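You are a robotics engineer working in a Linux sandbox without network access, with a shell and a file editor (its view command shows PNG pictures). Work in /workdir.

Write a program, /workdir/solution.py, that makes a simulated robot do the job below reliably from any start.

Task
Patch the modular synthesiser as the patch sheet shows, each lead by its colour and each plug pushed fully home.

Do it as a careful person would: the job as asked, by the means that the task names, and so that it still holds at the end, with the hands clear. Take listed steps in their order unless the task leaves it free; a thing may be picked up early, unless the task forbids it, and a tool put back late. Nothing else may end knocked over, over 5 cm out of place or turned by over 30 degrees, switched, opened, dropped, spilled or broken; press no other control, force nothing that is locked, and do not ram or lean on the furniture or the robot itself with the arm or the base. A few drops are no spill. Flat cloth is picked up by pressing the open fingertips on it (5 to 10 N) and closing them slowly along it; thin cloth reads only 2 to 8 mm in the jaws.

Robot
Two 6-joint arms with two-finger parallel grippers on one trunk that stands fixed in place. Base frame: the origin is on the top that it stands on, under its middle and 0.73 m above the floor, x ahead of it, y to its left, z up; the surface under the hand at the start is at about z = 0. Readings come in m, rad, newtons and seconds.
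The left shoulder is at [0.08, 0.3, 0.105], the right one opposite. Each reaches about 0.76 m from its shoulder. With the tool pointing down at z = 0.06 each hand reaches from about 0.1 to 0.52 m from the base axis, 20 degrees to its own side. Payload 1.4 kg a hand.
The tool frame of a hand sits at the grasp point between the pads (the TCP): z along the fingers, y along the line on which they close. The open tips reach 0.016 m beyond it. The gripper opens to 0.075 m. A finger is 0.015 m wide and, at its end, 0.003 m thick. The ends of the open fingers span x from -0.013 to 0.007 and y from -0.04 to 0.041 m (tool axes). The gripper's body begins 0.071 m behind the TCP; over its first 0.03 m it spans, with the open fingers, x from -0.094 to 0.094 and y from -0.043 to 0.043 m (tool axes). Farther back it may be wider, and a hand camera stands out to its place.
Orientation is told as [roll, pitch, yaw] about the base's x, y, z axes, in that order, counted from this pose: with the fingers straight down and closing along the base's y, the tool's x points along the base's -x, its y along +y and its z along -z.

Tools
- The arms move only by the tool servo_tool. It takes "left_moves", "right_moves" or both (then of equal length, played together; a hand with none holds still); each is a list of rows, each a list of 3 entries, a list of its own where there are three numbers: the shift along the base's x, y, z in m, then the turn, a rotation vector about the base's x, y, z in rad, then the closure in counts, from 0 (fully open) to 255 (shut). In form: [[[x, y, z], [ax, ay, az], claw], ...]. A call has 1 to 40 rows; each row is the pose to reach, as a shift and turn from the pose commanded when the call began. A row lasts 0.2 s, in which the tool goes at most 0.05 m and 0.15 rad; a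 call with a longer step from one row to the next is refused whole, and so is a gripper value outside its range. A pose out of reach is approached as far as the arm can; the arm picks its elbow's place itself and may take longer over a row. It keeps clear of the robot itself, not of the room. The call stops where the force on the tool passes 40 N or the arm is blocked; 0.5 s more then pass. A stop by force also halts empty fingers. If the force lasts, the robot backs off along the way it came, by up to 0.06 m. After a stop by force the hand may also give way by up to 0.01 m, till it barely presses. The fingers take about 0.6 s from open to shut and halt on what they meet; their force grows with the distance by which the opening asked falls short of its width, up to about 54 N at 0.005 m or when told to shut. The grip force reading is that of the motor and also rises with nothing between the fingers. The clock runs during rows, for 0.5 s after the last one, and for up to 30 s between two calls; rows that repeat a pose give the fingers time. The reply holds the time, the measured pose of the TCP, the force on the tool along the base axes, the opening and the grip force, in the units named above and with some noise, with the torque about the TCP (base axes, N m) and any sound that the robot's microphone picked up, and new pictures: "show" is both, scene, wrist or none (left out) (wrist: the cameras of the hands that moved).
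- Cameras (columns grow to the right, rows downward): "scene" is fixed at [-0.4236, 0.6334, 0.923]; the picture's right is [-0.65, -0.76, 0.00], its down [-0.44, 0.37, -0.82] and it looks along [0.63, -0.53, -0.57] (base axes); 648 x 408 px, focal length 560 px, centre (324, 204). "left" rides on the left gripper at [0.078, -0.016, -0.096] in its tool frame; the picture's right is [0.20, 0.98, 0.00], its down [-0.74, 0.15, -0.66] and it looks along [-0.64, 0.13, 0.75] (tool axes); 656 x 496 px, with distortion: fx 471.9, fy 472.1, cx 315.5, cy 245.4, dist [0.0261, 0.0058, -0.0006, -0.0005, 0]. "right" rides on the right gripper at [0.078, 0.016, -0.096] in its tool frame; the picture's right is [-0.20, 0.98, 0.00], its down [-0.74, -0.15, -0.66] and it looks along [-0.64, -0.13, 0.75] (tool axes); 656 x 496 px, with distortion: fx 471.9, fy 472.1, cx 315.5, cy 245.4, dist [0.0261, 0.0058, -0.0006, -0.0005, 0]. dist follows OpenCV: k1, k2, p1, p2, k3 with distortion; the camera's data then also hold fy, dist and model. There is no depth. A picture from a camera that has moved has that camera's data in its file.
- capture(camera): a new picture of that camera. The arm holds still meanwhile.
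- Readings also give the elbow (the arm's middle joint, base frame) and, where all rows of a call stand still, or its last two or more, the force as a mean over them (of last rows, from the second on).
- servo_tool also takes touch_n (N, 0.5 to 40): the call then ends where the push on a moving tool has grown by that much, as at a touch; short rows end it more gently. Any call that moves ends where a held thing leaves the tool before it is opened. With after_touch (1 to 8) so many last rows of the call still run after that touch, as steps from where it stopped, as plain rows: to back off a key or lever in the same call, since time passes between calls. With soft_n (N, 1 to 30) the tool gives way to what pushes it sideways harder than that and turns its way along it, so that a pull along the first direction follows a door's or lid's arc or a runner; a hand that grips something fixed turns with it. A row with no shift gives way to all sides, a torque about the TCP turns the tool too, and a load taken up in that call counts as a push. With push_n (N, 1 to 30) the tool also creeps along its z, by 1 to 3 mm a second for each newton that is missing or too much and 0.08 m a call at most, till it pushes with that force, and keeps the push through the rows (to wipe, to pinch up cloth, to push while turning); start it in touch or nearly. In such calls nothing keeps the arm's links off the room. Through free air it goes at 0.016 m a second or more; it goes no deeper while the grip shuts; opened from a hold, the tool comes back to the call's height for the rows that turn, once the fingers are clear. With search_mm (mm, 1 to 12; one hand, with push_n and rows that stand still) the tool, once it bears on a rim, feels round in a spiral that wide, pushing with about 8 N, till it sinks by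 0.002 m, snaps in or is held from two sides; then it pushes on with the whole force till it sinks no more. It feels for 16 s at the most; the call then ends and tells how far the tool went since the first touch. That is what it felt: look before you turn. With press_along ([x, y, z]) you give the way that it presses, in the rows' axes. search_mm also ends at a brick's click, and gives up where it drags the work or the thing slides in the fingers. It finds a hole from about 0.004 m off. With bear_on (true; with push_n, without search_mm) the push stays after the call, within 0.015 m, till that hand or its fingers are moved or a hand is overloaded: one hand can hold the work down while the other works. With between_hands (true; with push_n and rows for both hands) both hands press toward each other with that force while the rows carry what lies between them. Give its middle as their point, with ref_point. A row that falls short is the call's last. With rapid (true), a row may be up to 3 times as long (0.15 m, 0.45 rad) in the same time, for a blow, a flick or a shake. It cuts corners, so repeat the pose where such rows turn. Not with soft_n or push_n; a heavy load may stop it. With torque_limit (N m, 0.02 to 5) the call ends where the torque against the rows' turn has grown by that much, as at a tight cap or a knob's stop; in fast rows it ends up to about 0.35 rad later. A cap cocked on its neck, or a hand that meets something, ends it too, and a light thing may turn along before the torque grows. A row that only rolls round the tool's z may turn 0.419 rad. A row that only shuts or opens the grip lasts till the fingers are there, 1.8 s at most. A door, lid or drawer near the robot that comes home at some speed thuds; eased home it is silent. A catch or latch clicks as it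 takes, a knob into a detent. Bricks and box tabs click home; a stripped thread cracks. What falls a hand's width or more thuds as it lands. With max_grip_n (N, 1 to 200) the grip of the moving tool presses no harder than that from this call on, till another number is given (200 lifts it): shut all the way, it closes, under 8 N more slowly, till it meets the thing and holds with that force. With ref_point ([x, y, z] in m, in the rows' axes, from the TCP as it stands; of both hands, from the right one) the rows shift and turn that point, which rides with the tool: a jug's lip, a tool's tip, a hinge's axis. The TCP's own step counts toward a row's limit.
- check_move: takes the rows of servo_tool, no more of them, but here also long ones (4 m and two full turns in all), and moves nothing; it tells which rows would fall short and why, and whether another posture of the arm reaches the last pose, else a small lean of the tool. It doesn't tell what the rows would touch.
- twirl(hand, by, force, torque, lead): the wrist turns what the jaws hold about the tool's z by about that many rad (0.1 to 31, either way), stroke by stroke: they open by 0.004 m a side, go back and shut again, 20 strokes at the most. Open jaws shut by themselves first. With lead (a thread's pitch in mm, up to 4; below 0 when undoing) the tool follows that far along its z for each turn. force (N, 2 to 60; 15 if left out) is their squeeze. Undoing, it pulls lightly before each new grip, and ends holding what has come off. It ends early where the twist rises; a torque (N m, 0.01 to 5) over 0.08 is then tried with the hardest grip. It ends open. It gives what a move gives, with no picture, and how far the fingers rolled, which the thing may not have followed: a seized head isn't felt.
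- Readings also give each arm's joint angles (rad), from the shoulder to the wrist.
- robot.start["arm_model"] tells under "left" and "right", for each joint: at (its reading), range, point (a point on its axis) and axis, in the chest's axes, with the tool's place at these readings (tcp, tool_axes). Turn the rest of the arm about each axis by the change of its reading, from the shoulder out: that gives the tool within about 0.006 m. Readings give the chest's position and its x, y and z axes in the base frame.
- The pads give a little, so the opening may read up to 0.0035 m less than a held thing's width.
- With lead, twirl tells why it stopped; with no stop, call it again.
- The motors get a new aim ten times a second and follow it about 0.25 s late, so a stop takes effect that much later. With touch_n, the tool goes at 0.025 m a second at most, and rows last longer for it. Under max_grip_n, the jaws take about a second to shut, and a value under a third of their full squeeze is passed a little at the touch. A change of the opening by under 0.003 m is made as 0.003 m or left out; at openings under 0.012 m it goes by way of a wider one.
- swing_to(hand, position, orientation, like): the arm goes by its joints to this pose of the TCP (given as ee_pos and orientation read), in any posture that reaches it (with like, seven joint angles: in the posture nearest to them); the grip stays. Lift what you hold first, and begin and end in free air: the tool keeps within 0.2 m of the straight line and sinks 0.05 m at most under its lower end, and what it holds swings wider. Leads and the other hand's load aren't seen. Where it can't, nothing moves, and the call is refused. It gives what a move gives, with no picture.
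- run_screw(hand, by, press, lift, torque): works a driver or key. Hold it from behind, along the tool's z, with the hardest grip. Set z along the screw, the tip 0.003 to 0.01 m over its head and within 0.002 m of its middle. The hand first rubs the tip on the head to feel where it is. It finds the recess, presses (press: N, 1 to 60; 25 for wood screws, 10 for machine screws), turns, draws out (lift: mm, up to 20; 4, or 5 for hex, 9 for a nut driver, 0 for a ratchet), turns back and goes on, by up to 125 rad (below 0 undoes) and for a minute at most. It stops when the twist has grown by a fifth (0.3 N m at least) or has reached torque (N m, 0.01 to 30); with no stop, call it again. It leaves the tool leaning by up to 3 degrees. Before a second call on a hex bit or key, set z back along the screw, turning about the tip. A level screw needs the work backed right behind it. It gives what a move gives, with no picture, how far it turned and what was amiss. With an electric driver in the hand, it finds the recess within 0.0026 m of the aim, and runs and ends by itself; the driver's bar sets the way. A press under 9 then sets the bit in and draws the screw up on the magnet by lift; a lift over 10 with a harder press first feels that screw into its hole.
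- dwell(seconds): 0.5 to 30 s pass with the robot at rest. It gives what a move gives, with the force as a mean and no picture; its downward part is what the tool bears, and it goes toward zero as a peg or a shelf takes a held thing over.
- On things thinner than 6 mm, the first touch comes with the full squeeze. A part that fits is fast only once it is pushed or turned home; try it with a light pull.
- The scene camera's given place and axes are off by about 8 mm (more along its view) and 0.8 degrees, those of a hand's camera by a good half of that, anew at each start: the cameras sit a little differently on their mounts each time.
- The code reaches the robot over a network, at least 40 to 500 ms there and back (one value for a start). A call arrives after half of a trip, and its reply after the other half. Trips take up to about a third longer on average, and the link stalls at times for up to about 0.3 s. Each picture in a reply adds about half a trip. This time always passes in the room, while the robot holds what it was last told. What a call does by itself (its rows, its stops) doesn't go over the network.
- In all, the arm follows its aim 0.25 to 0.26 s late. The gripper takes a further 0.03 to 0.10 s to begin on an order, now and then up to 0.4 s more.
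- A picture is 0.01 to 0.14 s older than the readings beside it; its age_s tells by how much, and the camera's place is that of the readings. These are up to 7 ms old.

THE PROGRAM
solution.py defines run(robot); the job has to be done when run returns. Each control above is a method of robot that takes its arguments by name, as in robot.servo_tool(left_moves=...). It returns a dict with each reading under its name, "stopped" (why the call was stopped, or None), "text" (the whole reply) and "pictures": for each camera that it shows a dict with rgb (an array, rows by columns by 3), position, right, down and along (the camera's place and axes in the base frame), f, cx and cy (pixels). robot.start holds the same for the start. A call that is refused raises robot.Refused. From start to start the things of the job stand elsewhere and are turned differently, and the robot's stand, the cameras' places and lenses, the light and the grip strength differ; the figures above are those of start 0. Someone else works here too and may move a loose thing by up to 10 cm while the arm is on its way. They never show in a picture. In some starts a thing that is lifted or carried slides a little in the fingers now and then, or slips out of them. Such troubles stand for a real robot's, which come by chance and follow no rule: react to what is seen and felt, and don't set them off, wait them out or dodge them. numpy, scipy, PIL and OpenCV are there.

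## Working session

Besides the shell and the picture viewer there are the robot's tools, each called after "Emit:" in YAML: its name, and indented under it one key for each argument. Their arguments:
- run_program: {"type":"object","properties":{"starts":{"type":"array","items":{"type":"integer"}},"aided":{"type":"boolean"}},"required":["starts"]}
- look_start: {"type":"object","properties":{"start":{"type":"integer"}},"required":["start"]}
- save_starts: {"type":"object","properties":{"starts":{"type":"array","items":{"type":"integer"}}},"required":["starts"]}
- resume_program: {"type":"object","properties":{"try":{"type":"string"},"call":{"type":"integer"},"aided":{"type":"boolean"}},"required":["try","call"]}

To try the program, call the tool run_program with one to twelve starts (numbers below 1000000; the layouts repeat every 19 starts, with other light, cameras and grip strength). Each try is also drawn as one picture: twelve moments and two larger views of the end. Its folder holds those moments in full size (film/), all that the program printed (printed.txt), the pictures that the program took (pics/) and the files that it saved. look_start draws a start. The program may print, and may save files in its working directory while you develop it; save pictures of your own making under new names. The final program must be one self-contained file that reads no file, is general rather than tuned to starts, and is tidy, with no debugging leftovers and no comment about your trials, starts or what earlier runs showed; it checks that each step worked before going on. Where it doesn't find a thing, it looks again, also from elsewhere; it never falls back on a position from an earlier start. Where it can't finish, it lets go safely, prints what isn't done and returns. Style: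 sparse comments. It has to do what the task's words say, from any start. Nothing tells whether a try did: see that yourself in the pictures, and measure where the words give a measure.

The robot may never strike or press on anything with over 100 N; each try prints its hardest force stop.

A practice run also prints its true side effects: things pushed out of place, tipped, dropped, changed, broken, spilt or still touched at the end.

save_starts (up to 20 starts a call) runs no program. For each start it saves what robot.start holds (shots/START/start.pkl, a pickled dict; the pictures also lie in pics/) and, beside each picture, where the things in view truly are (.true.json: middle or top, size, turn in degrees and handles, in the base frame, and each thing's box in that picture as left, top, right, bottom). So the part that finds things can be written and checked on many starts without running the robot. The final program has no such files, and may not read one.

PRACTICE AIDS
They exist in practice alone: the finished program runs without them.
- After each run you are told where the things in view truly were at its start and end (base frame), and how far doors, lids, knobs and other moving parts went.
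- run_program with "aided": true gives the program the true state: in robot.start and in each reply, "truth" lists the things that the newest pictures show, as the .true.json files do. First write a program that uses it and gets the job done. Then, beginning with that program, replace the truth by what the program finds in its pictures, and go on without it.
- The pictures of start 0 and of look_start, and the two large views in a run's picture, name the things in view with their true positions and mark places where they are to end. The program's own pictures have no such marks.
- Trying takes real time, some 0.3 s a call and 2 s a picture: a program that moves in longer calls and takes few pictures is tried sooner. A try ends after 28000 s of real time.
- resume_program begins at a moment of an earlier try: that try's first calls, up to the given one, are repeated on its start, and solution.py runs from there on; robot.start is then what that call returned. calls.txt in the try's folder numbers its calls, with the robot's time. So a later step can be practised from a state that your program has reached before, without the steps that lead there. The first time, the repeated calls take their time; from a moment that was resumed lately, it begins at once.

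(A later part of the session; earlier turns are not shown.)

```bash
cd /workdir && cat src/a_geom.py src/c_arm.py
```

```text
"""Patch a modular synthesiser as its patch sheet shows."""
from collections import Counter
from itertools import product, takewhile

import cv2
import numpy as np
from scipy.optimize import least_squares
from scipy.spatial.transform import Rotation

rad = np.radians
norm = np.linalg.norm
UP = np.array([0.0, 0.0, 1.0])
TOOL_DOWN = np.diag([-1.0, 1.0, -1.0])
JOINTS = [0, 1, 3, 4, 5, 6]
MAX_OPENING, IDLE_OPENING, PICK_OPENINGS = 0.075, 0.013, (0.028, 0.022, 0.034)
STIFFNESS = np.array([80.0, 80.0, 80.0, 10.0, 10.0, 10.0])
FRICTION = rad([0.2, 0.5, 0.5, 0.25, 0.4, 0.2])
USUAL_OFFSETS, OFFSET_SPREAD = rad([0, 1.4, -0.6, 2.3, 0, 0]), rad([1.3, 0.8, 0.8, 1.5, 2, 2])

# In the tool's frame: a fingertip, where a plug is pinched, and a finger's sections (z, thickness, least x).
TIP = np.array([0.005, 0.0015, 0.016])
PINCH = np.array([-0.003, 0.0, 0.012])
FINGER = np.array([[0.016, 0.002, -0.005], [-0.015, 0.0075, -0.022], [-0.036, 0.016, -0.045], [-0.056, 0.024, -0.088]])

# The panel's frame: x toward the knobs, y to the left, origin in the middle of its face.
COLUMN, ROW, PANEL_Z = 0.052, 0.037, 0.052
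SOCKETS = [(c, r) for c in range(6) for r in range(3) if (c, r) not in ((0, 2), (2, 2))]
JACKS = np.array([[0.024 - r * ROW, (2.5 - c) * COLUMN, 0.0] for c, r in SOCKETS])
HALF_DEPTH, HALF_WIDTH = 0.084, 0.169
SHEET_SCALE, SHEET_LEAN = 1.067, rad(30)

# A plug, measured from the middle of its body toward its pin: body, tail and cable, as (place, radius) of their rims.
BODY_R, PIN_END, HOME_Z = 0.0058, 0.0268, 0.012
PLUG = np.array([[(0.0128, BODY_R), (-0.0146, BODY_R)], [(-0.012, 0.0045), (-0.023, 0.0028)], [(-0.021, 0.002), (-0.045, 0.002)]])

# Slants (degrees) at which a plug may be taken, with their costs, and where its middle lies once it is swung in.
SLANTS = {22: 0.3, 32: 0.0, 46: 0.3, 60: 0.4, 68: 0.7, 76: 1.2, 84: 2.0, 92: 5.0, 105: 9.0, 120: 9.5,
          -60: 9.5, -75: 9.0, -90: 8.5, -105: 9.0, -120: 9.5}
WIPED = np.array([-0.003, 0.0, 0.02])

# Poses over the panel from which each hand is calibrated: x, y toward its side, z, azimuth, lean and claw.
SURVEY = ((-0.09, 0.07, 0.11, -20, 12, 255), (-0.02, 0.05, 0.07, 40, 25, 0), (-0.03, 0.07, 0.06, -10, 10, 0),
          (-0.03, -0.04, 0.06, -40, 25, 0), (-0.03, 0.1, 0.09, -80, 5, 0))

# Hue from, hue to (degrees) and least saturation.
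COLOURS = {"red": (-15, 10, 0.45), "orange": (13, 28.5, 0.63), "yellow": (42, 60, 0.58),
           "green": (90, 160, 0.28), "blue": (200, 235, 0.38), "purple": (245, 300, 0.28)}


def unit(v):
    return np.asarray(v, float) / max(norm(v), 1e-12)


def rot(v):
    return cv2.Rodrigues(np.asarray(v, float))[0]


def rotvec(R):
    return Rotation.from_matrix(R).as_rotvec()


def yawed(angle):
    return rot([0.0, 0.0, angle])


def heading(v):
    return np.arctan2(v[1], v[0])


def level(v):
    return np.array([v[0], v[1], 0.0])


def direction(azimuth, rise=0.0):
    return np.array([np.cos(azimuth) * np.cos(rise), np.sin(azimuth) * np.cos(rise), np.sin(rise)])


def wrapped(angle):
    return (angle + np.pi) % (2 * np.pi) - np.pi


def angle_between(a, b):
    return np.arccos(np.clip(unit(a) @ unit(b), -1, 1))


def turn_onto(a, b):
    return rot(unit(np.cross(a, b)) * angle_between(a, b))


def facing(azimuth, lean=0.0):
    """Tool axes with the camera looking toward the azimuth and the fingers leaning that way."""
    return yawed(azimuth) @ rot([0.0, -lean, 0.0]) @ TOOL_DOWN


def holding(axis, slant, roll=0.0):
    """Tool axes that hold a plug with this axis from above, its pin slanting toward the camera by that much."""
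    down = rot(axis * roll) @ unit(axis * axis[2] - UP) * np.sign(slant)
    x, z = axis * np.sin(slant) - down * np.cos(slant), axis * np.cos(slant) + down * np.sin(slant)
    return np.c_[x, np.cross(z, x), z]


def planned_hold(slant):
    """Where a plug is to sit in the fingers (see in_hand). Held near its tail, it stays between them when it is swung in."""
    return np.r_[PINCH + 0.008 * abs(np.sin(slant)) * np.array([np.sin(slant), 0, np.cos(slant)]), slant, 0]


def claw_for(opening):
    return int(round(255 * (1 - opening / MAX_OPENING)))


class Chain:
    """An arm's kinematics."""

    def __init__(self, model, chest):
        self.home = np.array(model["at"])[JOINTS]
        self.low, self.high = np.array(model["range"])[JOINTS].T
        self.low[2], self.high[3] = self.low[2] + rad(26), self.high[3] - rad(4)
        self.points = np.array(model["point"])[JOINTS] + chest
        self.axes = np.array([unit(a) for a in np.array(model["axis"])[JOINTS]])
        self.tcp = np.array(model["tcp"]) + chest
        self.tool = Rotation.from_matrix(np.array(model["tool_axes"]).T).as_matrix()

    def forward(self, q):
        """The tool's place and axes, and each joint's point and axis."""
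        R, t = np.eye(3), np.zeros(3)
        points, axes = np.empty((6, 3)), np.empty((6, 3))
        for i, (point, axis) in enumerate(zip(self.points, self.axes)):
            points[i], axes[i] = R @ point + t, R @ axis
            R = R @ rot(axis * (q[i] - self.home[i]))
            t = points[i] - R @ point
        return R @ self.tcp + t, R @ self.tool, points, axes

    def inverse(self, p, R, q=None, shift=0.0, margin=0.0, weight=0.2):
        """Joint angles nearest to the pose, and by how much they miss it."""
        q = (self.home if q is None else q).copy()
        low, high, miss = self.low + shift + margin, self.high + shift - margin, np.inf
        for _ in range(60):
            at, axes_at, points, axes = self.forward(q)
            error = np.r_[p - at, weight * rotvec(R @ axes_at.T)]
            before, miss = miss, norm(error)
            if miss < 2e-5 or abs(before - miss) < 2e-3 * miss:
                break
            J = np.vstack([np.cross(axes, at - points).T, weight * axes.T])
            for _ in range(3):
                step = np.linalg.solve(J.T @ J + 1e-4 * np.eye(6), J.T @ error)
                stuck = (q <= low) & (step < 0) | (q >= high) & (step > 0)
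                if not stuck.any():
                    break
                J[:, stuck] = 0
            q = np.clip(q + step * 0.5 / max(abs(step).max(), 0.5), low, high)
        return q, miss


class Arm:
    """One arm. Poses are true ones: the readings corrected by the joint offsets found at the start."""

    def __init__(self, robot, name, readings):
        self.robot, self.name, self.readings = robot, name, readings
        self.side = 1 if name == "left" else -1
        self.chain = Chain(readings["arm_model"][name], np.array(readings["chest position"]))
        self.base = level(self.chain.points[0])
        self.shoulder = self.base + readings["chest position"][2] * UP
        self.offsets = USUAL_OFFSETS
        self.drag = np.zeros(6)
        self.gains = np.ones(3)
        self.claw = 0
        self.events = Counter()
        self.hold = planned_hold(np.pi / 2)
        picture = readings["pictures"][name]
        p, R = self.aim = self.read_pose()
        axes = np.c_[picture["right"], picture["down"], picture["along"]]
        self.eye, self.eye_axes = R.T @ (picture["position"] - p), Rotation.from_matrix(R.T @ axes).as_matrix()

    def read(self, what):
        return np.array(self.readings[f"{self.name}_{what}"])

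    def read_pose(self):
        return self.read("ee_pos"), Rotation.from_euler("xyz", self.read("orientation")).as_matrix() @ TOOL_DOWN

    def read_joints(self):
        q = self.read("joint angles")[JOINTS]
        at, axes_at, points, axes = self.chain.forward(q)
        p, R = self.read_pose()
        J = np.vstack([np.cross(axes, at - points).T, 0.2 * axes.T])
        return q + np.linalg.solve(J.T @ J + 1e-3 * np.eye(6), J.T @ np.r_[p - at, 0.2 * rotvec(R @ axes_at.T)])

    def joints(self):
        return self.read_joints() + self.offsets

    def aimed_joints(self):
        return self.chain.inverse(*self.aim, self.read_joints())[0] + self.offsets

    def pose(self, q=None):
        return self.chain.forward(self.joints() if q is None else q)[:2]

    def place_of(self, point):
        p, R = self.pose()
        return p + R @ point

    def nearest(self, p, R, near=None, margin=0.02, weight=0.2):
        return self.chain.inverse(np.asarray(p, float), R, near, self.offsets, margin, weight)

    def seed(self, p, R):
        outward = heading(p - self.base)
        q = self.chain.home.copy()
        q[[0, 5]] = np.sign(self.chain.axes[[0, 5], 2]) * [outward, wrapped(heading(R[:, 1]) - np.pi / 2 - outward)]
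        return q

    def solve(self, p, R, margin=0.04):
        near = self.seed(p, R)
        if abs(near[5]) > 2.7:
            return None
        q, miss = self.nearest(p, R, near, margin)
        return q if miss < 5e-4 else None

    def within_limits(self, q):
        return (q - self.offsets > self.chain.low).all() and (q - self.offsets < self.chain.high).all()

    def note(self, reply):
        self.readings.update(reply)
        self.events.update(word for word in ("snap", "pop") if word in str(reply.get("heard")))
        self.events["lean"] += "leant" in reply["text"]
        return reply

    def steps(self, poses):
        aims = [self.aim]
        for p, R in poses:
            p0, R0 = aims[-1]
            turn = rotvec(R @ R0.T)
            count = int(max(norm(p - p0) / 0.048, norm(turn) / 0.145)) + 1
            aims += [(p0 + (p - p0) * k / count, rot(turn * k / count) @ R0) for k in range(1, count + 1)]
        return aims

    def send(self, path, claw=None, **options):
        """Aim at these joint angles in turn. False if the arm was stopped, or met something and has backed off."""
        self.claw = self.claw if claw is None else int(claw)
        aims = self.steps(self.pose(np.clip(q - self.offsets, self.chain.low, self.chain.high)) for q in path)
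        for first in range(0, len(aims) - 1, 40):
            rows = aims[first:first + 41]
            if "leant" in self.play(rows[1:], **options)["text"]:
                at, axes = self.read_pose()
                reached = np.argmin([norm(p - at) + 0.1 * norm(R - axes) for p, R in rows])
                self.play(self.steps(rows[max(reached - 5, 0):reached + 1][::-1])[1:41])
            if self.aim is not rows[-1]:
                return False
        return True

    def play(self, rows, **options):
        p0, R0 = self.aim
        moves = [[(p - p0).tolist(), rotvec(R @ R0.T).tolist(), self.claw] for p, R in rows]
        reply = self.note(self.robot.servo_tool(**{f"{self.name}_moves": moves}, **options))
        if self.read_joints()[2] < rad(50):
            # A nearly straight arm takes longer to come to rest.
            self.note(self.robot.dwell(seconds=1.5))
        self.aim, force = rows[-1], self.read("contact_force")
        if reply["stopped"] or "out of reach" in reply["text"] or self.lag() > 0.04 + norm(force) / 120:
            D('RESYNC',mm(self.lag()),force) #DBG
            self.aim = self.read_pose() if reply["stopped"] or norm(force) < 8 else self.pose(self.pushing(self.read_joints(), -force, PINCH))
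        return reply

    def lag(self):
        return norm(self.aim[0] - self.read("ee_pos"))

    def trim(self):
        """At rest in free air: draw the remembered aim, which drifts, toward where the arm is."""
        (aim, aimed), (p, R) = self.aim, self.read_pose()
        shift, turn = p - aim, rotvec(R @ aimed.T)
        share = 0.8 if norm(shift) > 0.009 and norm(self.read("contact_force")) < 5 else 0.2
        self.aim, self.drag = (aim + share * shift, rot(share * turn) @ aimed), np.zeros(6)

    def between(self, q0, q1, step=0.035):
        poses = [self.pose(q0 + (q1 - q0) * k / 4) for k in range(5)]
        steps = [max(norm(a[0] - b[0]) / step, norm(rotvec(a[1] @ b[1].T)) / 0.13) for a, b in zip(poses, poses[1:])]
        count = int(max(4 * max(steps), abs(q1 - q0)[:3].max() / 0.13)) + 1
        return [q0 + (q1 - q0) * k / count for k in range(1, count + 1)]

    def through(self, stations, step=0.035):
        stations = [self.aimed_joints(), *stations]
        return [q for a, b in zip(stations, stations[1:]) for q in self.between(a, b, step)]

    def shifted(self, q, shift, weight=0.2):
        p, R = self.pose(q)
        return self.nearest(p + shift, R, q, 0.01, weight)[0]

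    def nudge(self, shift, step=0.008):
        return self.send(self.through([self.shifted(self.aimed_joints(), shift)], step))

    def bring(self, point, target, R, step=0.012):
        return self.send(self.through([self.nearest(target - R @ point, R, self.aimed_joints(), 0.01, 0.05)[0]], step))

    def creep(self, shift):
        """A small move, each joint being aimed beyond its goal by as much as friction will hold it back."""
        q = self.joints()
        goal = self.shifted(q, shift)
        lead = self.drag + FRICTION * np.clip((goal - q) / rad(0.1), -1, 1)
        self.send([q + lead, *self.between(q + lead, goal + lead, 0.004)])
        return goal - self.joints()

    def adjust(self, shift):
        """Creep through free air, and learn from what is left over."""
        self.drag = np.clip(self.drag + 0.6 * self.creep(shift), -3 * FRICTION, 3 * FRICTION)

    def pushing(self, q, force, point):
        """The aim that makes the soft joints, standing at q, bear with this force on a point of the tool."""
        p, R, points, axes = self.chain.forward(q)
        return q + np.cross(axes, p + R @ point - points) @ force / STIFFNESS

    def grip(self, claw, force=200, sink=0.0):
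        q = self.aimed_joints()
        return self.send([self.shifted(q, -sink * UP) if sink else q] * 3, claw, max_grip_n=force)

    def finger_sections(self, opening):
        return np.array([[[[x, way * (opening / 2 + y), z] for x, y in ((0.0065, 0), (0.0065, thick), (rear, 0.8 * thick), (rear, 0))]
                          for z, thick, rear in FINGER] for way in (1, -1)])

    def view(self, picture):
        p, R = self.pose()
        sections = self.finger_sections(self.read("opening"))
        solids = [finger[k:k + 2].reshape(-1, 3) for finger in sections for k in range(len(FINGER) - 1)]
        solids.append(np.array([[x, y, z] for x in (0.008, -0.094) for y in (-0.05, 0.05) for z in (-0.056, -0.09)]))
        return View(picture, p + R @ self.eye, R @ self.eye_axes, self.gains, [solid @ R.T + p for solid in solids])

    def look(self):
        return self.view(self.note(self.robot.capture(camera=self.name))["pictures"][self.name])

    def spheres(self, q, opening):
        """Middles and radii of spheres that cover the hand and the arm, with some room to spare."""
        p, R, points, axes = self.chain.forward(q)
        sections = self.finger_sections(opening)
        shares = np.linspace(0, 1, 5)[:, None, None, None, None]
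        fingers = (sections[:, :-1] * (1 - shares) + sections[:, 1:] * shares).reshape(-1, 3)
        plate = [[x, y, -0.075] for x in (0.004, -0.044, -0.09) for y in (-0.04, 0.04)]
        hand = np.vstack([fingers, plate, [self.eye, [0.03, 0, -0.11], [-0.044, 0, -0.115], [-0.044, 0, -0.165]]])
        links = [points[4], points[4] - 0.03 * axes[4], *np.linspace(points[3], points[2], 5), *np.linspace(points[2], self.base, 5)]
        radii = np.r_[0.001 + 0.09 * (0.016 - fingers[:, 2]), [0.012] * 6, 0.022, 0.015, 0.04, 0.04, [0.048] * 12]
        return np.vstack([hand @ R.T + p, links]), radii

    def find_eye(self, views):
        """Correct the camera's place on the hand by where it sees the open fingertips."""
        view = views[0]
        dark = (np.mean([v.dark() for v in views], axis=0) > 0.6).astype(np.uint8)
        tips = np.array([TIP * [1, way, 1] + [0, way * self.read("opening") / 2, 0] for way in (1, -1)])
        seen = [find_fingertip(dark, uv) for uv in view.lens((tips - self.eye) @ self.eye_axes)]
        if any(uv is None for uv in seen):
            return False

        def residuals(x):
            uv = view.lens((tips - self.eye - x[:3]) @ self.eye_axes @ rot(x[3:]))
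            return np.r_[(uv - seen).ravel() / 0.3, x[:3] / 0.01, x[3:] / 0.005]

        x = least_squares(residuals, np.zeros(6)).x
        self.eye, self.eye_axes = self.eye + x[:3], self.eye_axes @ rot(x[3:])
        return True

    def holds_something(self):
        return self.claw == 255 and self.read("opening") > 0.002

    def holds_plug(self):
        return self.claw == 255 and 0.0083 < self.read("opening") < 0.0128

    def see_hold(self, colour):
        """Look how a plug of that colour sits in the fingers, and keep that as hold. False if none is seen."""
        view, (p, R) = self.look(), self.pose()
        image = np.dstack([np.sqrt(view.smooth), cv2.blur(view.mask(colour, 0.04).astype(np.float32), (3, 3))])
        fits = [fit_hold(view, image, p, R, slant) for slant in rad(np.arange(26, 100, 14))]
        score, hold = max(fits, key=lambda fit: fit[0] - 4 * max(abs(fit[1][3] - self.hold[3]), 0.2))
        centre, axis = in_hand(hold)
        coloured = sample(image[..., 3], view.pixels(p + (centre + np.outer([0, 0.004, 0.008, 0.02, 0.023], axis)) @ R.T))
        if hold[3] < rad(50):
            # Foreshortened, the plug looks flatter than it is.
            hold[3] -= rad(3)
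            hold[:3] += PIN_END * (axis - in_hand(hold)[1])
        D('hold',mm(hold[:3]),deg(hold[3:]),round(score,1),coloured.round(1),self.read('opening'),true_slant(self,colour)) #DBG
        if score < 23 or coloured[:3].max() < 0.5 or coloured[3:].min() > 0.5 or not self.holds_plug():
            return False
        self.hold = hold
        return True
```

Emit:
run_program:
  starts: [66,69,70,71,73,74,75,91]

```text
start 66: the program ran to its end; ended at 1481 s after 706 calls; force stops 0; side effects: none; picture: runs/040_start66/film.png
truly, at the start (base frame, m): red patch lead middle [0.552, 0.393, 0.003]; red patch plug middle [0.518, 0.302, 0.006], turned 159.0 degrees; red patch plug middle [0.557, 0.287, 0.006], turned 159.0 degrees; yellow patch lead middle [0.597, -0.347, 0.003]; yellow patch plug middle [0.603, -0.245, 0.006], turned 165.0 degrees; yellow patch plug middle [0.644, -0.256, 0.006], turned 165.0 degrees; blue patch lead middle [0.524, -0.392, 0.003]; blue patch plug middle [0.502, -0.292, 0.006], turned -179.0 degrees; blue patch plug middle [0.544, -0.292, 0.006], turned -179.0 degrees; green patch lead middle [0.424, 0.384, 0.003]; green patch plug middle [0.429, 0.282, 0.006], turned -166.0 degrees; green patch plug middle [0.469, 0.292, 0.006], turned -166.0 degrees; orange patch lead middle [0.418, -0.353, 0.003]; orange patch plug middle [0.426, -0.251, 0.006], turned 164.0 degrees; orange patch plug middle [0.466, -0.262, 0.006], turned 164.0 degrees; purple patch lead middle [0.6, 0.46, 0.003]
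truly, at the end (base frame, m): red patch lead middle [0.376, 0.102, 0.083]; red patch plug middle [0.328, 0.16, 0.063], turned 110.0 degrees; red patch plug middle [0.332, 0.056, 0.063], turned -180.0 degrees; yellow patch lead middle [0.342, 0.041, 0.101]; yellow patch plug middle [0.334, 0.004, 0.063], turned 62.0 degrees; yellow patch plug middle [0.293, 0.107, 0.063], turned -30.0 degrees; blue patch lead middle [0.309, 0.02, 0.106]; blue patch plug middle [0.336, -0.048, 0.063], turned -91.0 degrees; blue patch plug middle [0.297, 0.003, 0.063], turned 135.0 degrees; green patch lead middle [0.338, -0.014, 0.093]; green patch plug middle [0.302, -0.101, 0.063], turned 119.0 degrees; green patch plug middle [0.295, 0.054, 0.063], turned 94.0 degrees; orange patch lead middle [0.316, -0.097, 0.083]; orange patch plug middle [0.263, -0.051, 0.063], turned -109.0 degrees; orange patch plug middle [0.339, -0.099, 0.063], turned 7.0 degrees; purple patch lead middle [0.322, 0.033, 0.107]
truly, parts that move: cooler swing button slides from 0 (shut) to 1 (open) mm: -0 at the start, -0 to -0 on the way, -0 at the end
12 seated; 4 fails

start 69: the program ran to its end; ended at 1040 s after 647 calls; force stops 1, the hardest at 40 N; side effects: none; picture: runs/040_start69/film.png
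truly, at the start (base frame, m): red patch lead middle [0.56, 0.393, 0.003]; red patch plug middle [0.524, 0.297, 0.006], turned 172.0 degrees; red patch plug middle [0.566, 0.291, 0.006], turned 172.0 degrees; yellow patch lead middle [0.62, -0.351, 0.003]; yellow patch plug middle [0.594, -0.252, 0.006], turned -177.0 degrees; yellow patch plug middle [0.636, -0.25, 0.006], turned -177.0 degrees; blue patch lead middle [0.544, -0.332, 0.003]; blue patch plug middle [0.516, -0.233, 0.006], turned -176.0 degrees; blue patch plug middle [0.558, -0.23, 0.006], turned -176.0 degrees; green patch lead middle [0.442, 0.404, 0.003]; green patch plug middle [0.419, 0.304, 0.006], turned 179.0 degrees; green patch plug middle [0.461, 0.304, 0.006], turned 179.0 degrees; orange patch lead middle [0.475, -0.361, 0.003]; orange patch plug middle [0.441, -0.265, 0.006], turned -172.0 degrees; orange patch plug middle [0.482, -0.259, 0.006], turned -172.0 degrees; purple patch lead middle [0.627, 0.445, 0.003]
truly, at the end (base frame, m): red patch lead middle [0.375, 0.073, 0.124]; red patch plug middle [0.33, 0.034, 0.063], turned 80.0 degrees; red patch plug middle [0.336, 0.138, 0.063], turned 125.0 degrees; yellow patch lead middle [0.325, 0.003, 0.102]; yellow patch plug middle [0.328, -0.018, 0.063], turned 87.0 degrees; yellow patch plug middle [0.296, 0.088, 0.063], turned 170.0 degrees; blue patch lead middle [0.301, -0.034, 0.087]; blue patch plug middle [0.291, -0.016, 0.063], turned -156.0 degrees; green patch lead middle [0.326, -0.026, 0.087]; green patch plug middle [0.286, -0.12, 0.063], turned 137.0 degrees; green patch plug middle [0.293, 0.036, 0.063], turned 106.0 degrees; orange patch lead middle [0.3, -0.121, 0.08]; orange patch plug middle [0.251, -0.066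, 0.063], turned -110.0 degrees; orange patch plug middle [0.323, -0.122, 0.063], turned -57.0 degrees; purple patch lead middle [0.27, -0.03, 0.099]; purple patch plug middle [0.259, 0.089, 0.063], turned 125.0 degrees
truly, parts that move: cooler swing button slides from 0 (shut) to 1 (open) mm: -0 at the start, -0 to -0 on the way, -0 at the end; cooler cool button slides from 0 (shut) to 1 (open) mm: -0 at the start, -0 to -0 on the way, -0 at the end
12 seated; 1 fails

start 70: the program ran to its end; ended at 1563 s after 905 calls; force stops 0; side effects: none; picture: runs/040_start70/film.png
truly, at the start (base frame, m): red patch lead middle [0.481, 0.282, 0.003]; red patch plug middle [0.467, 0.181, 0.006], turned -176.0 degrees; red patch plug middle [0.509, 0.184, 0.006], turned -176.0 degrees; yellow patch lead middle [0.581, -0.475, 0.003]; blue patch lead middle [0.495, -0.448, 0.003]; blue patch plug middle [0.464, -0.35, 0.006], turned -174.0 degrees; blue patch plug middle [0.506, -0.346, 0.006], turned -174.0 degrees; green patch lead middle [0.403, 0.314, 0.003]; green patch plug middle [0.381, 0.214, 0.006], turned 179.0 degrees; green patch plug middle [0.423, 0.214, 0.006], turned 179.0 degrees; orange patch lead middle [0.383, -0.444, 0.003]; orange patch plug middle [0.371, -0.342, 0.006], turned 175.0 degrees; orange patch plug middle [0.413, -0.346, 0.006], turned 175.0 degrees; purple patch lead middle [0.595, 0.336, 0.003]; purple patch plug middle [0.539, 0.251, 0.006], turned 159.0 degrees; purple patch plug middle [0.578, 0.236, 0.006], turned 159.0 degrees
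truly, at the end (base frame, m): red patch lead middle [0.28, -0.056, 0.093]; red patch plug middle [0.263, -0.069, 0.063], turned 58.0 degrees; red patch plug middle [0.266, 0.035, 0.063], turned 83.0 degrees; yellow patch lead middle [0.222, -0.104, 0.084]; yellow patch plug middle [0.261, -0.121, 0.063], turned 68.0 degrees; yellow patch plug middle [0.228, -0.016, 0.063], turned -139.0 degrees; blue patch lead middle [0.282, -0.11, 0.114]; blue patch plug middle [0.225, -0.12, 0.063], turned -73.0 degrees; blue patch plug middle [0.26, -0.173, 0.063], turned -108.0 degrees; green patch lead middle [0.253, -0.136, 0.088]; green patch plug middle [0.226, -0.067, 0.063], turned -52.0 degrees; green patch plug middle [0.221, -0.223, 0.063], turned 133.0 degrees; orange patch lead middle [0.237, -0.213, 0.091]; orange patch plug middle [0.186, -0.17, 0.063], turned -85.0 degrees; orange patch plug middle [0.258, -0.224, 0.063], turned -44.0 degrees; purple patch lead middle [0.242, -0.099, 0.111]
12 seated; 1 fails

start 71: the program ran to its end; ended at 1008 s after 596 calls; force stops 1, the hardest at 40 N; side effects: none; picture: runs/040_start71/film.png
truly, at the start (base frame, m): red patch lead middle [0.485, 0.275, 0.003]; red patch plug middle [0.47, 0.173, 0.006], turned -176.0 degrees; red patch plug middle [0.512, 0.176, 0.006], turned -176.0 degrees; yellow patch lead middle [0.599, -0.508, 0.003]; yellow patch plug middle [0.548, -0.42, 0.006], turned -161.0 degrees; yellow patch plug middle [0.588, -0.406, 0.006], turned -161.0 degrees; blue patch lead middle [0.528, -0.444, 0.003]; blue patch plug middle [0.479, -0.356, 0.006], turned -157.0 degrees; blue patch plug middle [0.518, -0.34, 0.006], turned -157.0 degrees; green patch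 lead middle [0.405, 0.284, 0.003]; green patch plug middle [0.374, 0.187, 0.006], turned 174.0 degrees; green patch plug middle [0.416, 0.182, 0.006], turned 174.0 degrees; orange patch lead middle [0.419, -0.438, 0.003]; orange patch plug middle [0.373, -0.347, 0.006], turned -166.0 degrees; orange patch plug middle [0.414, -0.336, 0.006], turned -166.0 degrees; purple patch lead middle [0.604, 0.276, 0.003]
truly, at the end (base frame, m): red patch lead middle [0.28, -0.023, 0.091]; red patch plug middle [0.272, -0.038, 0.063], turned 68.0 degrees; red patch plug middle [0.27, 0.066, 0.063], turned 105.0 degrees; yellow patch lead middle [0.28, -0.063, 0.092]; yellow patch plug middle [0.234, 0.013, 0.063], turned -37.0 degrees; yellow patch plug middle [0.273, -0.09, 0.063], turned -92.0 degrees; blue patch lead middle [0.235, -0.158, 0.086]; blue patch plug middle [0.274, -0.142, 0.063], turned -110.0 degrees; blue patch plug middle [0.236, -0.091, 0.063], turned -160.0 degrees; green patch lead middle [0.27, -0.113, 0.108]; green patch plug middle [0.235, -0.039, 0.063], turned -69.0 degrees; green patch plug middle [0.238, -0.195, 0.063], turned 69.0 degrees; orange patch lead middle [0.252, -0.19, 0.081]; orange patch plug middle [0.2, -0.143, 0.063], turned -108.0 degrees; orange patch plug middle [0.275, -0.194, 0.063], turned -46.0 degrees; purple patch lead middle [0.253, -0.063, 0.115]
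12 seated; 1 fails

start 73: the program ran to its end; ended at 1171 s after 658 calls; force stops 0; side effects: none; picture: runs/040_start73/film.png
truly, at the start (base frame, m): red patch lead middle [0.459, 0.305, 0.004]; red patch plug middle [0.461, 0.2, 0.006], turned -163.0 degrees; yellow patch lead middle [0.583, -0.49, 0.003]; yellow patch plug middle [0.559, -0.391, 0.006], turned -178.0 degrees; yellow patch plug middle [0.601, -0.39, 0.006], turned -178.0 degrees; blue patch lead middle [0.477, -0.467, 0.003]; blue patch plug middle [0.471, -0.364, 0.006], turned 172.0 degrees; blue patch plug middle [0.512, -0.37, 0.006], turned 172.0 degrees; green patch lead middle [0.444, 0.33, 0.005]; green patch plug middle [0.371, 0.261, 0.006], turned 147.0 degrees; green patch plug middle [0.412, 0.228, 0.006], turned 149.0 degrees; orange patch lead middle [0.411, -0.444, 0.003]; orange patch plug middle [0.389, -0.344, 0.006], turned -180.0 degrees; orange patch plug middle [0.431, -0.343, 0.006], turned -180.0 degrees; purple patch lead middle [0.555, 0.305, 0.003]; purple patch plug middle [0.588, 0.208, 0.006], turned -173.0 degrees
truly, at the end (base frame, m): red patch lead middle [0.327, -0.004, 0.092]; red patch plug middle [0.294, -0.039, 0.063], turned 96.0 degrees; red patch plug middle [0.283, 0.064, 0.063], turned 102.0 degrees; yellow patch lead middle [0.324, -0.044, 0.086]; yellow patch plug middle [0.252, 0.009, 0.063], turned -123.0 degrees; yellow patch plug middle [0.3, -0.091, 0.063], turned -87.0 degrees; blue patch lead middle [0.278, -0.165, 0.079]; blue patch plug middle [0.263, -0.095, 0.063], turned -101.0 degrees; blue patch plug middle [0.305, -0.142, 0.063], turned -101.0 degrees; green patch lead middle [0.305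, -0.107, 0.094]; green patch plug middle [0.274, -0.198, 0.063], turned 82.0 degrees; green patch plug middle [0.257, -0.043, 0.063], turned 106.0 degrees; orange patch lead middle [0.289, -0.196, 0.086]; orange patch plug middle [0.232, -0.15, 0.063], turned -112.0 degrees; orange patch plug middle [0.311, -0.194, 0.063], turned -33.0 degrees; purple patch lead middle [0.242, -0.099, 0.087]
12 seated; 1 fails

start 74: the program ran to its end; ended at 1191 s after 695 calls; force stops 0; side effects: none; picture: runs/040_start74/film.png
truly, at the start (base frame, m): red patch lead middle [0.498, 0.459, 0.003]; red patch plug middle [0.492, 0.358, 0.006], turned -168.0 degrees; red patch plug middle [0.534, 0.362, 0.006], turned -170.0 degrees; yellow patch lead middle [0.644, -0.361, 0.003]; yellow patch plug middle [0.621, -0.261, 0.006], turned -179.0 degrees; yellow patch plug middle [0.663, -0.26, 0.006], turned -179.0 degrees; blue patch lead middle [0.559, -0.347, 0.003]; blue patch plug middle [0.54, -0.247, 0.006], turned 179.0 degrees; blue patch plug middle [0.582, -0.247, 0.006], turned 179.0 degrees; green patch lead middle [0.462, 0.389, 0.004]; green patch plug middle [0.438, 0.288, 0.006], turned 176.0 degrees; green patch plug middle [0.477, 0.289, 0.006], turned 178.0 degrees; orange patch lead middle [0.446, -0.352, 0.003]; orange patch plug middle [0.427, -0.252, 0.006], turned 179.0 degrees; orange patch plug middle [0.469, -0.253, 0.006], turned 179.0 degrees; purple patch lead middle [0.569, 0.383, 0.003]
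truly, at the end (base frame, m): red patch lead middle [0.429, 0.093, 0.092]; red patch plug middle [0.403, 0.158, 0.063], turned 109.0 degrees; red patch plug middle [0.37, 0.059, 0.063], turned -145.0 degrees; yellow patch lead middle [0.352, 0.034, 0.095]; yellow patch plug middle [0.354, 0.01, 0.063], turned 59.0 degrees; yellow patch plug middle [0.351, 0.12, 0.063], turned 177.0 degrees; blue patch lead middle [0.37, 0.017, 0.118]; blue patch plug middle [0.319, 0.021, 0.063], turned -122.0 degrees; blue patch plug middle [0.338, -0.039, 0.063], turned -123.0 degrees; green patch lead middle [0.351, -0.006, 0.088]; green patch plug middle [0.286, -0.077, 0.063], turned 57.0 degrees; green patch plug middle [0.335, 0.071, 0.063], turned 104.0 degrees; orange patch lead middle [0.291, -0.062, 0.158]; orange patch plug middle [0.321, -0.089, 0.063], turned -7.0 degrees; orange patch plug middle [0.267, -0.016, 0.063], turned -131.0 degrees; purple patch lead middle [0.306, 0.013, 0.093]
12 seated; 1 fails

start 75: the program ran to its end; ended at 2375 s after 1256 calls; force stops 1, the hardest at 40 N; side effects: none; picture: runs/040_start75/film.png
truly, at the start (base frame, m): red patch lead middle [0.512, 0.414, 0.003]; red patch plug middle [0.51, 0.311, 0.006], turned -169.0 degrees; red patch plug middle [0.551, 0.319, 0.006], turned -169.0 degrees; yellow patch lead middle [0.657, -0.363, 0.003]; yellow patch plug middle [0.61, -0.278, 0.006], turned -154.0 degrees; yellow patch plug middle [0.648, -0.259, 0.006], turned -154.0 degrees; blue patch lead middle [0.515, -0.385, 0.003]; blue patch plug middle [0.517, -0.282, 0.006], turned 167.0 degrees; blue patch plug middle [0.558, -0.292, 0.006], turned 167.0 degrees; green patch lead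 middle [0.453, 0.395, 0.003]; green patch plug middle [0.429, 0.296, 0.006], turned 178.0 degrees; green patch plug middle [0.471, 0.294, 0.006], turned 178.0 degrees; orange patch lead middle [0.453, -0.345, 0.003]; orange patch plug middle [0.429, -0.245, 0.006], turned -178.0 degrees; orange patch plug middle [0.471, -0.244, 0.006], turned -178.0 degrees; purple patch lead middle [0.58, 0.408, 0.003]
truly, at the end (base frame, m): red patch lead middle [0.371, 0.093, 0.102]; red patch plug middle [0.33, 0.157, 0.063], turned 121.0 degrees; yellow patch lead middle [0.352, 0.064, 0.103]; yellow patch plug middle [0.29, 0.107, 0.063], turned -141.0 degrees; yellow patch plug middle [0.319, 0.001, 0.063], turned -52.0 degrees; blue patch lead middle [0.32, -0.054, 0.081]; blue patch plug middle [0.315, -0.05, 0.063], turned -168.0 degrees; green patch lead middle [0.301, -0.049, 0.083]; green patch plug middle [0.286, 0.056, 0.063], turned 104.0 degrees; green patch plug middle [0.275, -0.1, 0.064], turned 112.0 degrees; orange patch lead middle [0.292, -0.078, 0.104]; orange patch plug middle [0.312, -0.102, 0.063], turned 3.0 degrees; orange patch plug middle [0.242, -0.046, 0.063], turned -113.0 degrees; purple patch lead middle [0.301, 0.027, 0.107]; purple patch plug middle [0.253, 0.11, 0.063], turned 123.0 degrees; cooler swing button middle [0.377, -0.619, 0.03], slid to -0.0 (shut 0.0, open 0.001)
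truly, parts that move: cooler swing button slides from 0 (shut) to 1 (open) mm: -0 at the start, -0 to -0 on the way, -0 at the end
12 seated; 23 fails

start 91: the program ran to its end; ended at 967 s after 564 calls; force stops 0; side effects: none; picture: runs/040_start91/film.png
truly, at the start (base frame, m): red patch lead middle [0.455, 0.444, 0.004]; red patch plug middle [0.452, 0.347, 0.006], turned -12.0 degrees; red patch plug middle [0.472, 0.348, 0.008], turned 19.0 degrees; yellow patch lead middle [0.532, -0.352, 0.003]; yellow patch plug middle [0.495, -0.256, 0.006], turned -170.0 degrees; yellow patch plug middle [0.536, -0.249, 0.006], turned -170.0 degrees; blue patch lead middle [0.422, -0.342, 0.003]; blue patch plug middle [0.407, -0.241, 0.006], turned 177.0 degrees; blue patch plug middle [0.448, -0.243, 0.006], turned 177.0 degrees; green patch lead middle [0.355, 0.423, 0.003]; green patch plug middle [0.328, 0.325, 0.006], turned 176.0 degrees; green patch plug middle [0.368, 0.321, 0.006], turned 179.0 degrees; orange patch lead middle [0.331, -0.382, 0.003]; orange patch plug middle [0.32, -0.28, 0.006], turned 173.0 degrees; orange patch plug middle [0.361, -0.285, 0.006], turned 175.0 degrees; purple patch lead middle [0.539, 0.398, 0.003]
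truly, at the end (base frame, m): red patch lead middle [0.297, 0.09, 0.072]; red patch plug middle [0.247, 0.041, 0.063], turned -117.0 degrees; red patch plug middle [0.258, 0.145, 0.063], turned -32.0 degrees; yellow patch lead middle [0.28, 0.041, 0.094]; yellow patch plug middle [0.216, 0.097, 0.063], turned -111.0 degrees; blue patch lead middle [0.257, 0.0, 0.12]; blue patch plug middle [0.205, -0.007, 0.063], turned -83.0 degrees; green patch lead middle [0.246, -0.017, 0.1]; green patch plug middle [0.21, 0.045, 0.063], turned 9.0 degrees; green patch plug middle [0.194, -0.11, 0.063], turned 83.0 degrees; orange patch lead middle [0.194, -0.097, 0.155]; orange patch plug middle [0.23, -0.114, 0.063], turned 14.0 degrees; orange patch plug middle [0.162, -0.055, 0.063], turned -109.0 degrees; purple patch lead middle [0.227, 0.016, 0.116]; purple patch plug middle [0.179, 0.1, 0.063], turned 132.0 degrees; purple patch plug middle [0.199, -0.058, 0.063], turned 159.0 degrees
12 seated; 2 fails
```

```bash
cd /workdir && cat src/d_scene.py
```

```text
class Panel:
    """The synthesiser's place, and a map of the print on its face by which a hand's camera finds its own place."""

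    CELL = 0.0005

    def __init__(self):
        self.p, self.R = np.array([0.28, 0.0, PANEL_Z]), np.eye(3)
        x, y = np.mgrid[-0.082:0.05:self.CELL, -0.154:0.154:self.CELL]
        self.cells = np.dstack([x, y, 0 * x])
        self.forget()

    def forget(self):
        self.sightings = []
        self.print = np.ones(self.cells.shape[:2], np.float32)
        self.sharpness = np.zeros_like(self.print)

    def at(self, x, y, z=0.0):
        return self.p + self.R @ [x, y, z]

    def local(self, points):
        return (points - self.p) @ self.R

    def beside(self, points):
        return box_distance(self.local(points)[..., :2], 0, np.array([HALF_DEPTH, HALF_WIDTH]))

    def jack(self, index):
        return self.at(*JACKS[index])

    def place(self, p, R):
        self.p, self.R = level(p) + PANEL_Z * UP, yawed(heading(R[:, 0]))

    def sight(self, arm, view):
        """Look for the jacks in a view, and note them if there is no doubt which is which."""
        uv = panel_rings(view)
        matches = grid_matches(view, uv, PANEL_Z * UP, np.eye(3))
        best = [match for match in matches if len(match[0]) == len(matches[0][0])]
        if not best:
            return False
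        jacks, seen, p, R = min(best, key=lambda match: norm(match[2] - self.p))
        if not self.sightings:
            self.place(p, R)
        expected = any(sighting[0] is arm for sighting in self.sightings) and norm(p - self.p) < 0.02
        if not (len(jacks) >= 10 and len(best) == 1 or len(jacks) >= 6 and expected):
            return False
        self.sightings.append((arm, arm.read_joints(), view.lens, JACKS[jacks], uv[seen]))
        flat, _, sharpness = self.flatten(view, p, R)
        better = sharpness > self.sharpness
        self.print[better], self.sharpness[better] = flat[better], sharpness[better]
        return True

    def white_balance(self, view):
        points = self.cells[::8, ::8].reshape(-1, 3) @ self.R.T + self.p
        white = np.median(sample(view.smooth, view.pixels(points[view.sees(points)])), axis=0)
        return np.clip(white.mean() / white, 0.8, 1.25)

    def calibrate(self, arms):
        """Find the arms' joint offsets together with the panel's place. Tells whether all sightings fit."""
        def residuals(x):
            errors = []
            for arm, q, lens, jacks, uv in self.sightings:
                p, R = arm.pose(q + (x[:6] if arm is arms[0] else x[6:12]))
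                points = jacks @ yawed(x[14]).T + [x[12], x[13], PANEL_Z]
                errors.append((lens(((points - p) @ R - arm.eye) @ arm.eye_axes) - uv).ravel() / 4)
            return np.r_[np.concatenate(errors), (x[:12] - np.tile(USUAL_OFFSETS, 2)) / np.tile(OFFSET_SPREAD, 2)]

        x = least_squares(residuals, np.r_[arms[0].offsets, arms[1].offsets, self.p[:2], heading(self.R[:, 0])], loss="soft_l1").x
        arms[0].offsets, arms[1].offsets = x[:6], x[6:12]
        self.place(x[12:14], yawed(x[14]))
        D('calib',4*abs(residuals(x)[:-12]).max(),4*abs(residuals(x)[:-12]).mean()) #DBG
        return abs(residuals(x)).max() < 8

    def flatten(self, view, p, R, cells=None):
        """The face as seen from above: its brightness, each cell's pixel, and pixels per mm (0 where it is hidden)."""
        points = (self.cells if cells is None else cells) @ R.T + p
        uv = np.clip(view.pixels(points), -99, 9999).astype(np.float32)
        coloured = (view.hsv[..., 1] > 0.3) & (view.smooth.max(2) - view.smooth.min(2) > 22)
        free = 1 - cv2.dilate(view.hand | coloured.astype(np.uint8), disc(5))
        seen = (cv2.remap(free, uv, None, cv2.INTER_NEAREST) > 0) & (view.depth(points) > 0.03)
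        grey = cv2.remap(view.grey, uv, None, cv2.INTER_LINEAR, borderMode=cv2.BORDER_REPLICATE)
        ground = cv2.blur(cv2.dilate(grey * seen, np.ones((31, 31), np.uint8)), (15, 15))
        flat = np.where(seen, np.minimum(grey / np.maximum(0.9 * ground, 1), 1), 1).astype(np.float32)
        return flat, uv, seen * 0.001 * view.f * abs((view.p - p) @ R[:, 2]) / ((points - view.p) ** 2).sum(2)

    def search(self, view):
        """The rough place and axes, far round the last ones, at which the print fits this view best."""
        def ink(flat, seen):
            coarse, seen = (cv2.resize(image.astype(np.float32), None, fx=0.25, fy=0.25, interpolation=cv2.INTER_AREA) for image in (flat, seen))
            return np.clip(cv2.GaussianBlur(coarse, (0, 0), 0.8) - cv2.GaussianBlur(coarse, (0, 0), 4), -0.25, 0.25) * seen

        reach = 0.14
        x, y = np.mgrid[-0.082 - reach:0.05 + reach:self.CELL, -0.154 - reach:0.154 + reach:self.CELL]
        flat, _, sharpness = self.flatten(view, self.p, self.R, np.dstack([x, y, 0 * x]))
        seen, printed = ink(flat, sharpness > 0.4), ink(self.print, self.sharpness > 0)
        middle = (0.154 + reach) / (4 * self.CELL), (0.082 + reach) / (4 * self.CELL)
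        fits = []
        for turn in np.arange(-36, 37, 1.5):
            turned = cv2.warpAffine(seen, cv2.getRotationMatrix2D(middle, -turn, 1), seen.shape[::-1])
            _, peak, _, (column, row) = cv2.minMaxLoc(cv2.matchTemplate(turned, printed, cv2.TM_CCORR))
            fits.append((peak, turn, 4 * self.CELL * row - reach, 4 * self.CELL * column - reach))
        _, turn, x, y = max(fits)
        self.dbg=sorted(fits)[::-1] #DBG
        R = self.R @ yawed(rad(turn))
        return self.p + R @ [x, y, 0], R

    def track(self, view, origin, axes):
        """The panel's place and axes as this view has them, from a close guess; or None."""
        corners = cv2.goodFeaturesToTrack(self.print, 400, 0.03, 9, blockSize=9).reshape(-1, 2).astype(int)

        def pose_of(x):
            turn = rot(x[3:])
            return view.p + turn @ (origin - view.p) + x[:3], turn @ axes

        x, half = np.zeros(6), 14
        for reach, scale in ((30, 3.0), (8, 1.0), (3, 0.5)):
            flat, uv, sharpness = self.flatten(view, *pose_of(x))
            pad = half + reach
            flat = np.pad(flat, pad, constant_values=1)
            printed = np.pad(np.where(sharpness > 0, self.print, np.float32(1)) if reach < 10 else self.print, half, constant_values=1)
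            usable = cv2.blur((sharpness > 0.45).astype(np.float32), (2 * half, 2 * half)) > 0.8
            points, pixels = [], []
            for column, row in corners[usable[corners[:, 1], corners[:, 0]]]:
                score = cv2.matchTemplate(flat[row:row + 2 * pad + 1, column:column + 2 * pad + 1],
                                          printed[row:row + 2 * half + 1, column:column + 2 * half + 1], cv2.TM_CCOEFF_NORMED)
                _, peak, _, (j, i) = cv2.minMaxLoc(score)
                if 0.65 < peak < 1 and 0 < min(i, j) and max(i, j) < 2 * reach:
                    fine = [(c - a) / (2 * (2 * b - a - c) + 1e-9) for a, b, c in (score[i, j - 1:j + 2], score[i - 1:i + 2, j])]
                    points.append(self.cells[row, column])
                    pixels.append(sample(uv, np.array([column + j - reach, row + i - reach]) + fine))
            if len(points) < 6:
                return None

            def errors(y):
                p, R = pose_of(y)
                return view.pixels(np.array(points) @ R.T + p) - pixels

            for width in (6 * scale, scale):
                x = least_squares(lambda y: np.r_[errors(y).ravel() / width, y[:3] / 0.006, y[3:] / 0.02], x,
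                                  loss="cauchy", x_scale=[1, 1, 1, 8, 8, 8]).x
            good = norm(errors(x), axis=1) < 3 * scale
        return pose_of(x) if good.sum() >= max(6, 0.4 * usable[corners[:, 1], corners[:, 0]].sum()) else None

    def displacement(self, p, R):
        return norm((JACKS @ (R - self.R).T + p - self.p)[:, :2], axis=1).max()

    def confirm(self, view):
        """The place and axes that this view gives the panel, if it is where it was."""
        found = self.track(view, self.p, self.R)
        return found if found and self.displacement(*found) < 0.01 else None


def box_distance(points, middle, half):
    beyond = abs(points - middle) - half
    return norm(np.maximum(beyond, 0), axis=-1) + np.minimum(beyond.max(-1), 0)


def trunk_distance(points):
    return np.hypot(np.maximum(points[:, 0] + 0.15 * points[:, 2], 0), points[:, 1]) - 0.05


class Room:
    """What the arms have to keep clear of, and ways through it."""

    def __init__(self, arms):
        self.arms = arms
        self.panel = Panel()
        self.sheet = None
        self.board = self.panel.p, self.panel.R
        self.table = None
        self.seated = {}

    def sheet_pose(self):
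        """The place and axes of the drawing on the patch sheet."""
        if self.sheet is None:
            return self.panel.at(0.22, 0, 0.1), self.panel.R @ rot([0, SHEET_LEAN - np.pi / 2, 0])
        return self.sheet

    def find_table(self, views):
        """Fit a rectangle to the wood on both sides of the sheet: the middle of its rear edge, its axes and its half width."""
        middle = level(self.sheet_pose()[0])
        x, y = np.mgrid[-0.15:0.25:0.003, -0.6:0.6:0.003]
        points = np.dstack([x, y, 0 * x])
        seen = np.array([view.sees(points + middle) for view in views]) & (abs(y) > 0.22)
        saturation = np.array([sample(view.hsv[..., 1], view.pixels(points + middle)) for view in views])
        votes = np.sign((seen * np.sign(saturation - 0.55 * np.percentile(saturation[seen], 80))).sum(0)).ravel()
        bins, fits = (np.arange(-0.2, 0.3, 0.003), np.arange(0, 0.6, 0.003)), []
        for yaw in rad(np.arange(-20, 20, 0.5)):
            ahead, aside, _ = (points.reshape(-1, 3) @ yawed(yaw)).T
            sums = np.array([np.histogram2d(ahead, side * aside, bins, weights=votes)[0].cumsum(0).cumsum(1) for side in (1, -1)])
            rear = sums.max(2).sum(0).argmax()
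            fits.append((sums[:, rear].max(1).sum(), yaw, bins[0][rear + 1], *bins[1][sums[:, rear].argmax(1) + 1]))
        _, yaw, rear, left, right = max(fits)
        D('table',deg(yaw),mm([rear,left,right])) #DBG
        if 0.06 < rear < 0.2 and 0.4 < min(left, right) and max(left, right) < 0.55:
            self.table = middle + yawed(yaw) @ [rear, (left - right) / 2, 0], yawed(yaw), (left + right) / 2

    def distance(self, points):
        local = self.panel.local(points)
        p, R = self.sheet_pose()
        page = (points - p) @ R
        behind = (points - p) @ unit(level(R[:, 0]))
        posts = [((0.063, (2.5 - column) * COLUMN, 0), (0.009, 0.009, 0.016)) for column in range(6)]
        posts += [(JACKS[jack], half) for jack in self.seated for half in ((0.006, 0.006, 0.04), (0.002, 0.002, 0.06))]
        middles, halves = np.array(posts + [((0, 0, -0.03), (HALF_DEPTH, HALF_WIDTH, 0.03))]).swapaxes(0, 1)
        rear, axes, half = self.table or (p + 0.1 * unit(level(R[:, 0])), yawed(heading(R[:, 0])), 0.46)
        table = (points - rear) @ axes
        margin = 0.005 * min(sum(arm.events["lean"] for arm in self.arms), 3)
        return np.min([points[:, 2], trunk_distance(points), box_distance(local[:, None], middles, halves).min(1),
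                       box_distance((points - self.board[0]) @ self.board[1], -PANEL_Z * UP, [HALF_DEPTH + 0.02, HALF_WIDTH + 0.02, 0.008]),
                       np.max([page[:, 2], abs(page[:, 1]) - 0.205, points[:, 2] - 0.26, behind - 0.11], axis=0) - 0.012 - margin,
                       np.minimum(-table[:, 0] - 0.005, np.maximum(half - abs(table[:, 1]), 0.25 - points[:, 0])) - margin], axis=0)

    def other(self, arm):
        return self.arms[arm is self.arms[0]]

    def clearance(self, arm, q, opening=0.012, lift=0.0):
        middles, radii = arm.spheres(q, opening)
        middles += lift * UP
        other = self.other(arm)
        others, sizes = (part[-22:] for part in other.spheres(other.read("joint angles")[JOINTS] + other.offsets, 0))
        apart = norm(middles[-22:, None] - others, axis=2) - radii[-22:, None] - sizes
        shoulder = norm(middles[:-10] - arm.shoulder, axis=1) - radii[:-10]
        return min((self.distance(middles[:-2]) - radii[:-2]).min(), apart.min() - 0.035, shoulder.min() - 0.077)

    def raised(self, arm, q, height):
        return arm.shifted(q, max(height - arm.pose(q)[0][2], 0) * UP, weight=0.02)

    def travel(self, arm, goal, height=0.0, claw=None, step=0.035):
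        """Go to these joint angles by a clear way, crossing over at that height or higher."""
        start, best = arm.aimed_joints(), None
        opening = max(arm.read("opening"), 0 if claw is None else MAX_OPENING * (1 - claw / 255))
        needed = min(0.008, self.clearance(arm, start, opening), self.clearance(arm, goal, opening)) - 0.001
        for top, inward in ((0, 0), (0.1, 0), (0.16, 0), (0.16, 0.06), (0.22, 0), (0.2, 0.12), (0.3, 0), (0.3, 0.15)):
            stations = [self.raised(arm, q, max(top, height)) for q in (start, goal)]
            middle = self.raised(arm, np.mean(stations, axis=0), max(top, height))
            if inward:
                middle = arm.shifted(middle, inward * unit(level(arm.base - arm.pose(middle)[0])), weight=0.02)
            path = arm.through([q for q in (stations[0], middle, stations[1]) if min(norm(q - start), norm(q - goal)) > 0.02] + [goal], step)
            room = min(self.clearance(arm, q, opening) for q in path)
            if best is None or room > best[0]:
                best = room, path
            if room >= needed:
                break
        if best[0] < needed - 0.012 or not arm.send(best[1], claw):
            D('TRAVEL FAILED',best[0],needed) #DBG
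            return False
        arm.trim()
        return True

    def viewpoint(self, arm, target, distance, azimuth, slope):
        """Joint angles from which the camera sees the target, if it can toward that azimuth and that far from straight down."""
        def cost(option):
            turn, lean, zoom, aside = option
            return (turn / 50) ** 2 + ((lean + 25 - np.degrees(slope)) / 22) ** 2 + 6 * np.log(zoom) ** 2 + 20 * abs(aside)

        target = level(target) + max(target[2], PANEL_Z * (self.panel.beside(target) < 0)) * UP
        options = product(range(-135, 136, 15), range(-20, 71, 10), (0.8, 1, 1.25, 1.55), (0, -0.4, 0.4))
        for turn, lean, zoom, aside in sorted(options, key=cost):
            R = facing(azimuth + rad(turn), rad(lean))
            eye = target - zoom * distance * (R @ unit(arm.eye_axes @ [aside, -0.28, 1]))
            p = eye - R @ arm.eye
            if p[2] < (0.06 if self.panel.beside(p) > 0.05 else 0.17 if self.seated else 0.11) or norm(level(p - arm.base)) < 0.13:
                continue
            if self.distance(np.linspace(eye, target, 12)[:-2]).min() < 0:
                continue
            q = arm.solve(p, R)
            if q is not None and self.clearance(arm, q, IDLE_OPENING) > 0.015:
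                return q
        return None

    def look_at(self, arm, target, distance, azimuth, slope=rad(30)):
        q = self.viewpoint(arm, target, distance, azimuth, slope)
        claw = None if arm.holds_something() else claw_for(IDLE_OPENING)
        if q is None or not self.travel(arm, q, self.crossing_height(arm, q), claw):
            return None
        return arm.look()

    def crossing_height(self, arm, goal):
        """How high the tool has to stay on its way there, for the leads on the panel."""
        way = np.linspace(arm.pose()[0], arm.pose(goal)[0], 8)
        near = self.panel.beside(way).min() < 0.04
        return 0.0 if norm(way[0] - way[-1]) < 0.03 else 0.06 if not near else 0.18 if self.seated else 0.11

    def park(self, arm):
        y = arm.side * max(0.37, arm.side * self.panel.p[1] + 0.37)
        q = arm.nearest([0.24, y, 0.28], facing(0, rad(28)), margin=0.06)[0]
        for _ in range(3):
            if abs(q - arm.joints()).max() < 0.1 or self.travel(arm, q, self.crossing_height(arm, q)):
                return
            arm.send(arm.through([arm.shifted(arm.joints(), [0, 0.04 * arm.side, 0.02], weight=0.02)], 0.015))
```

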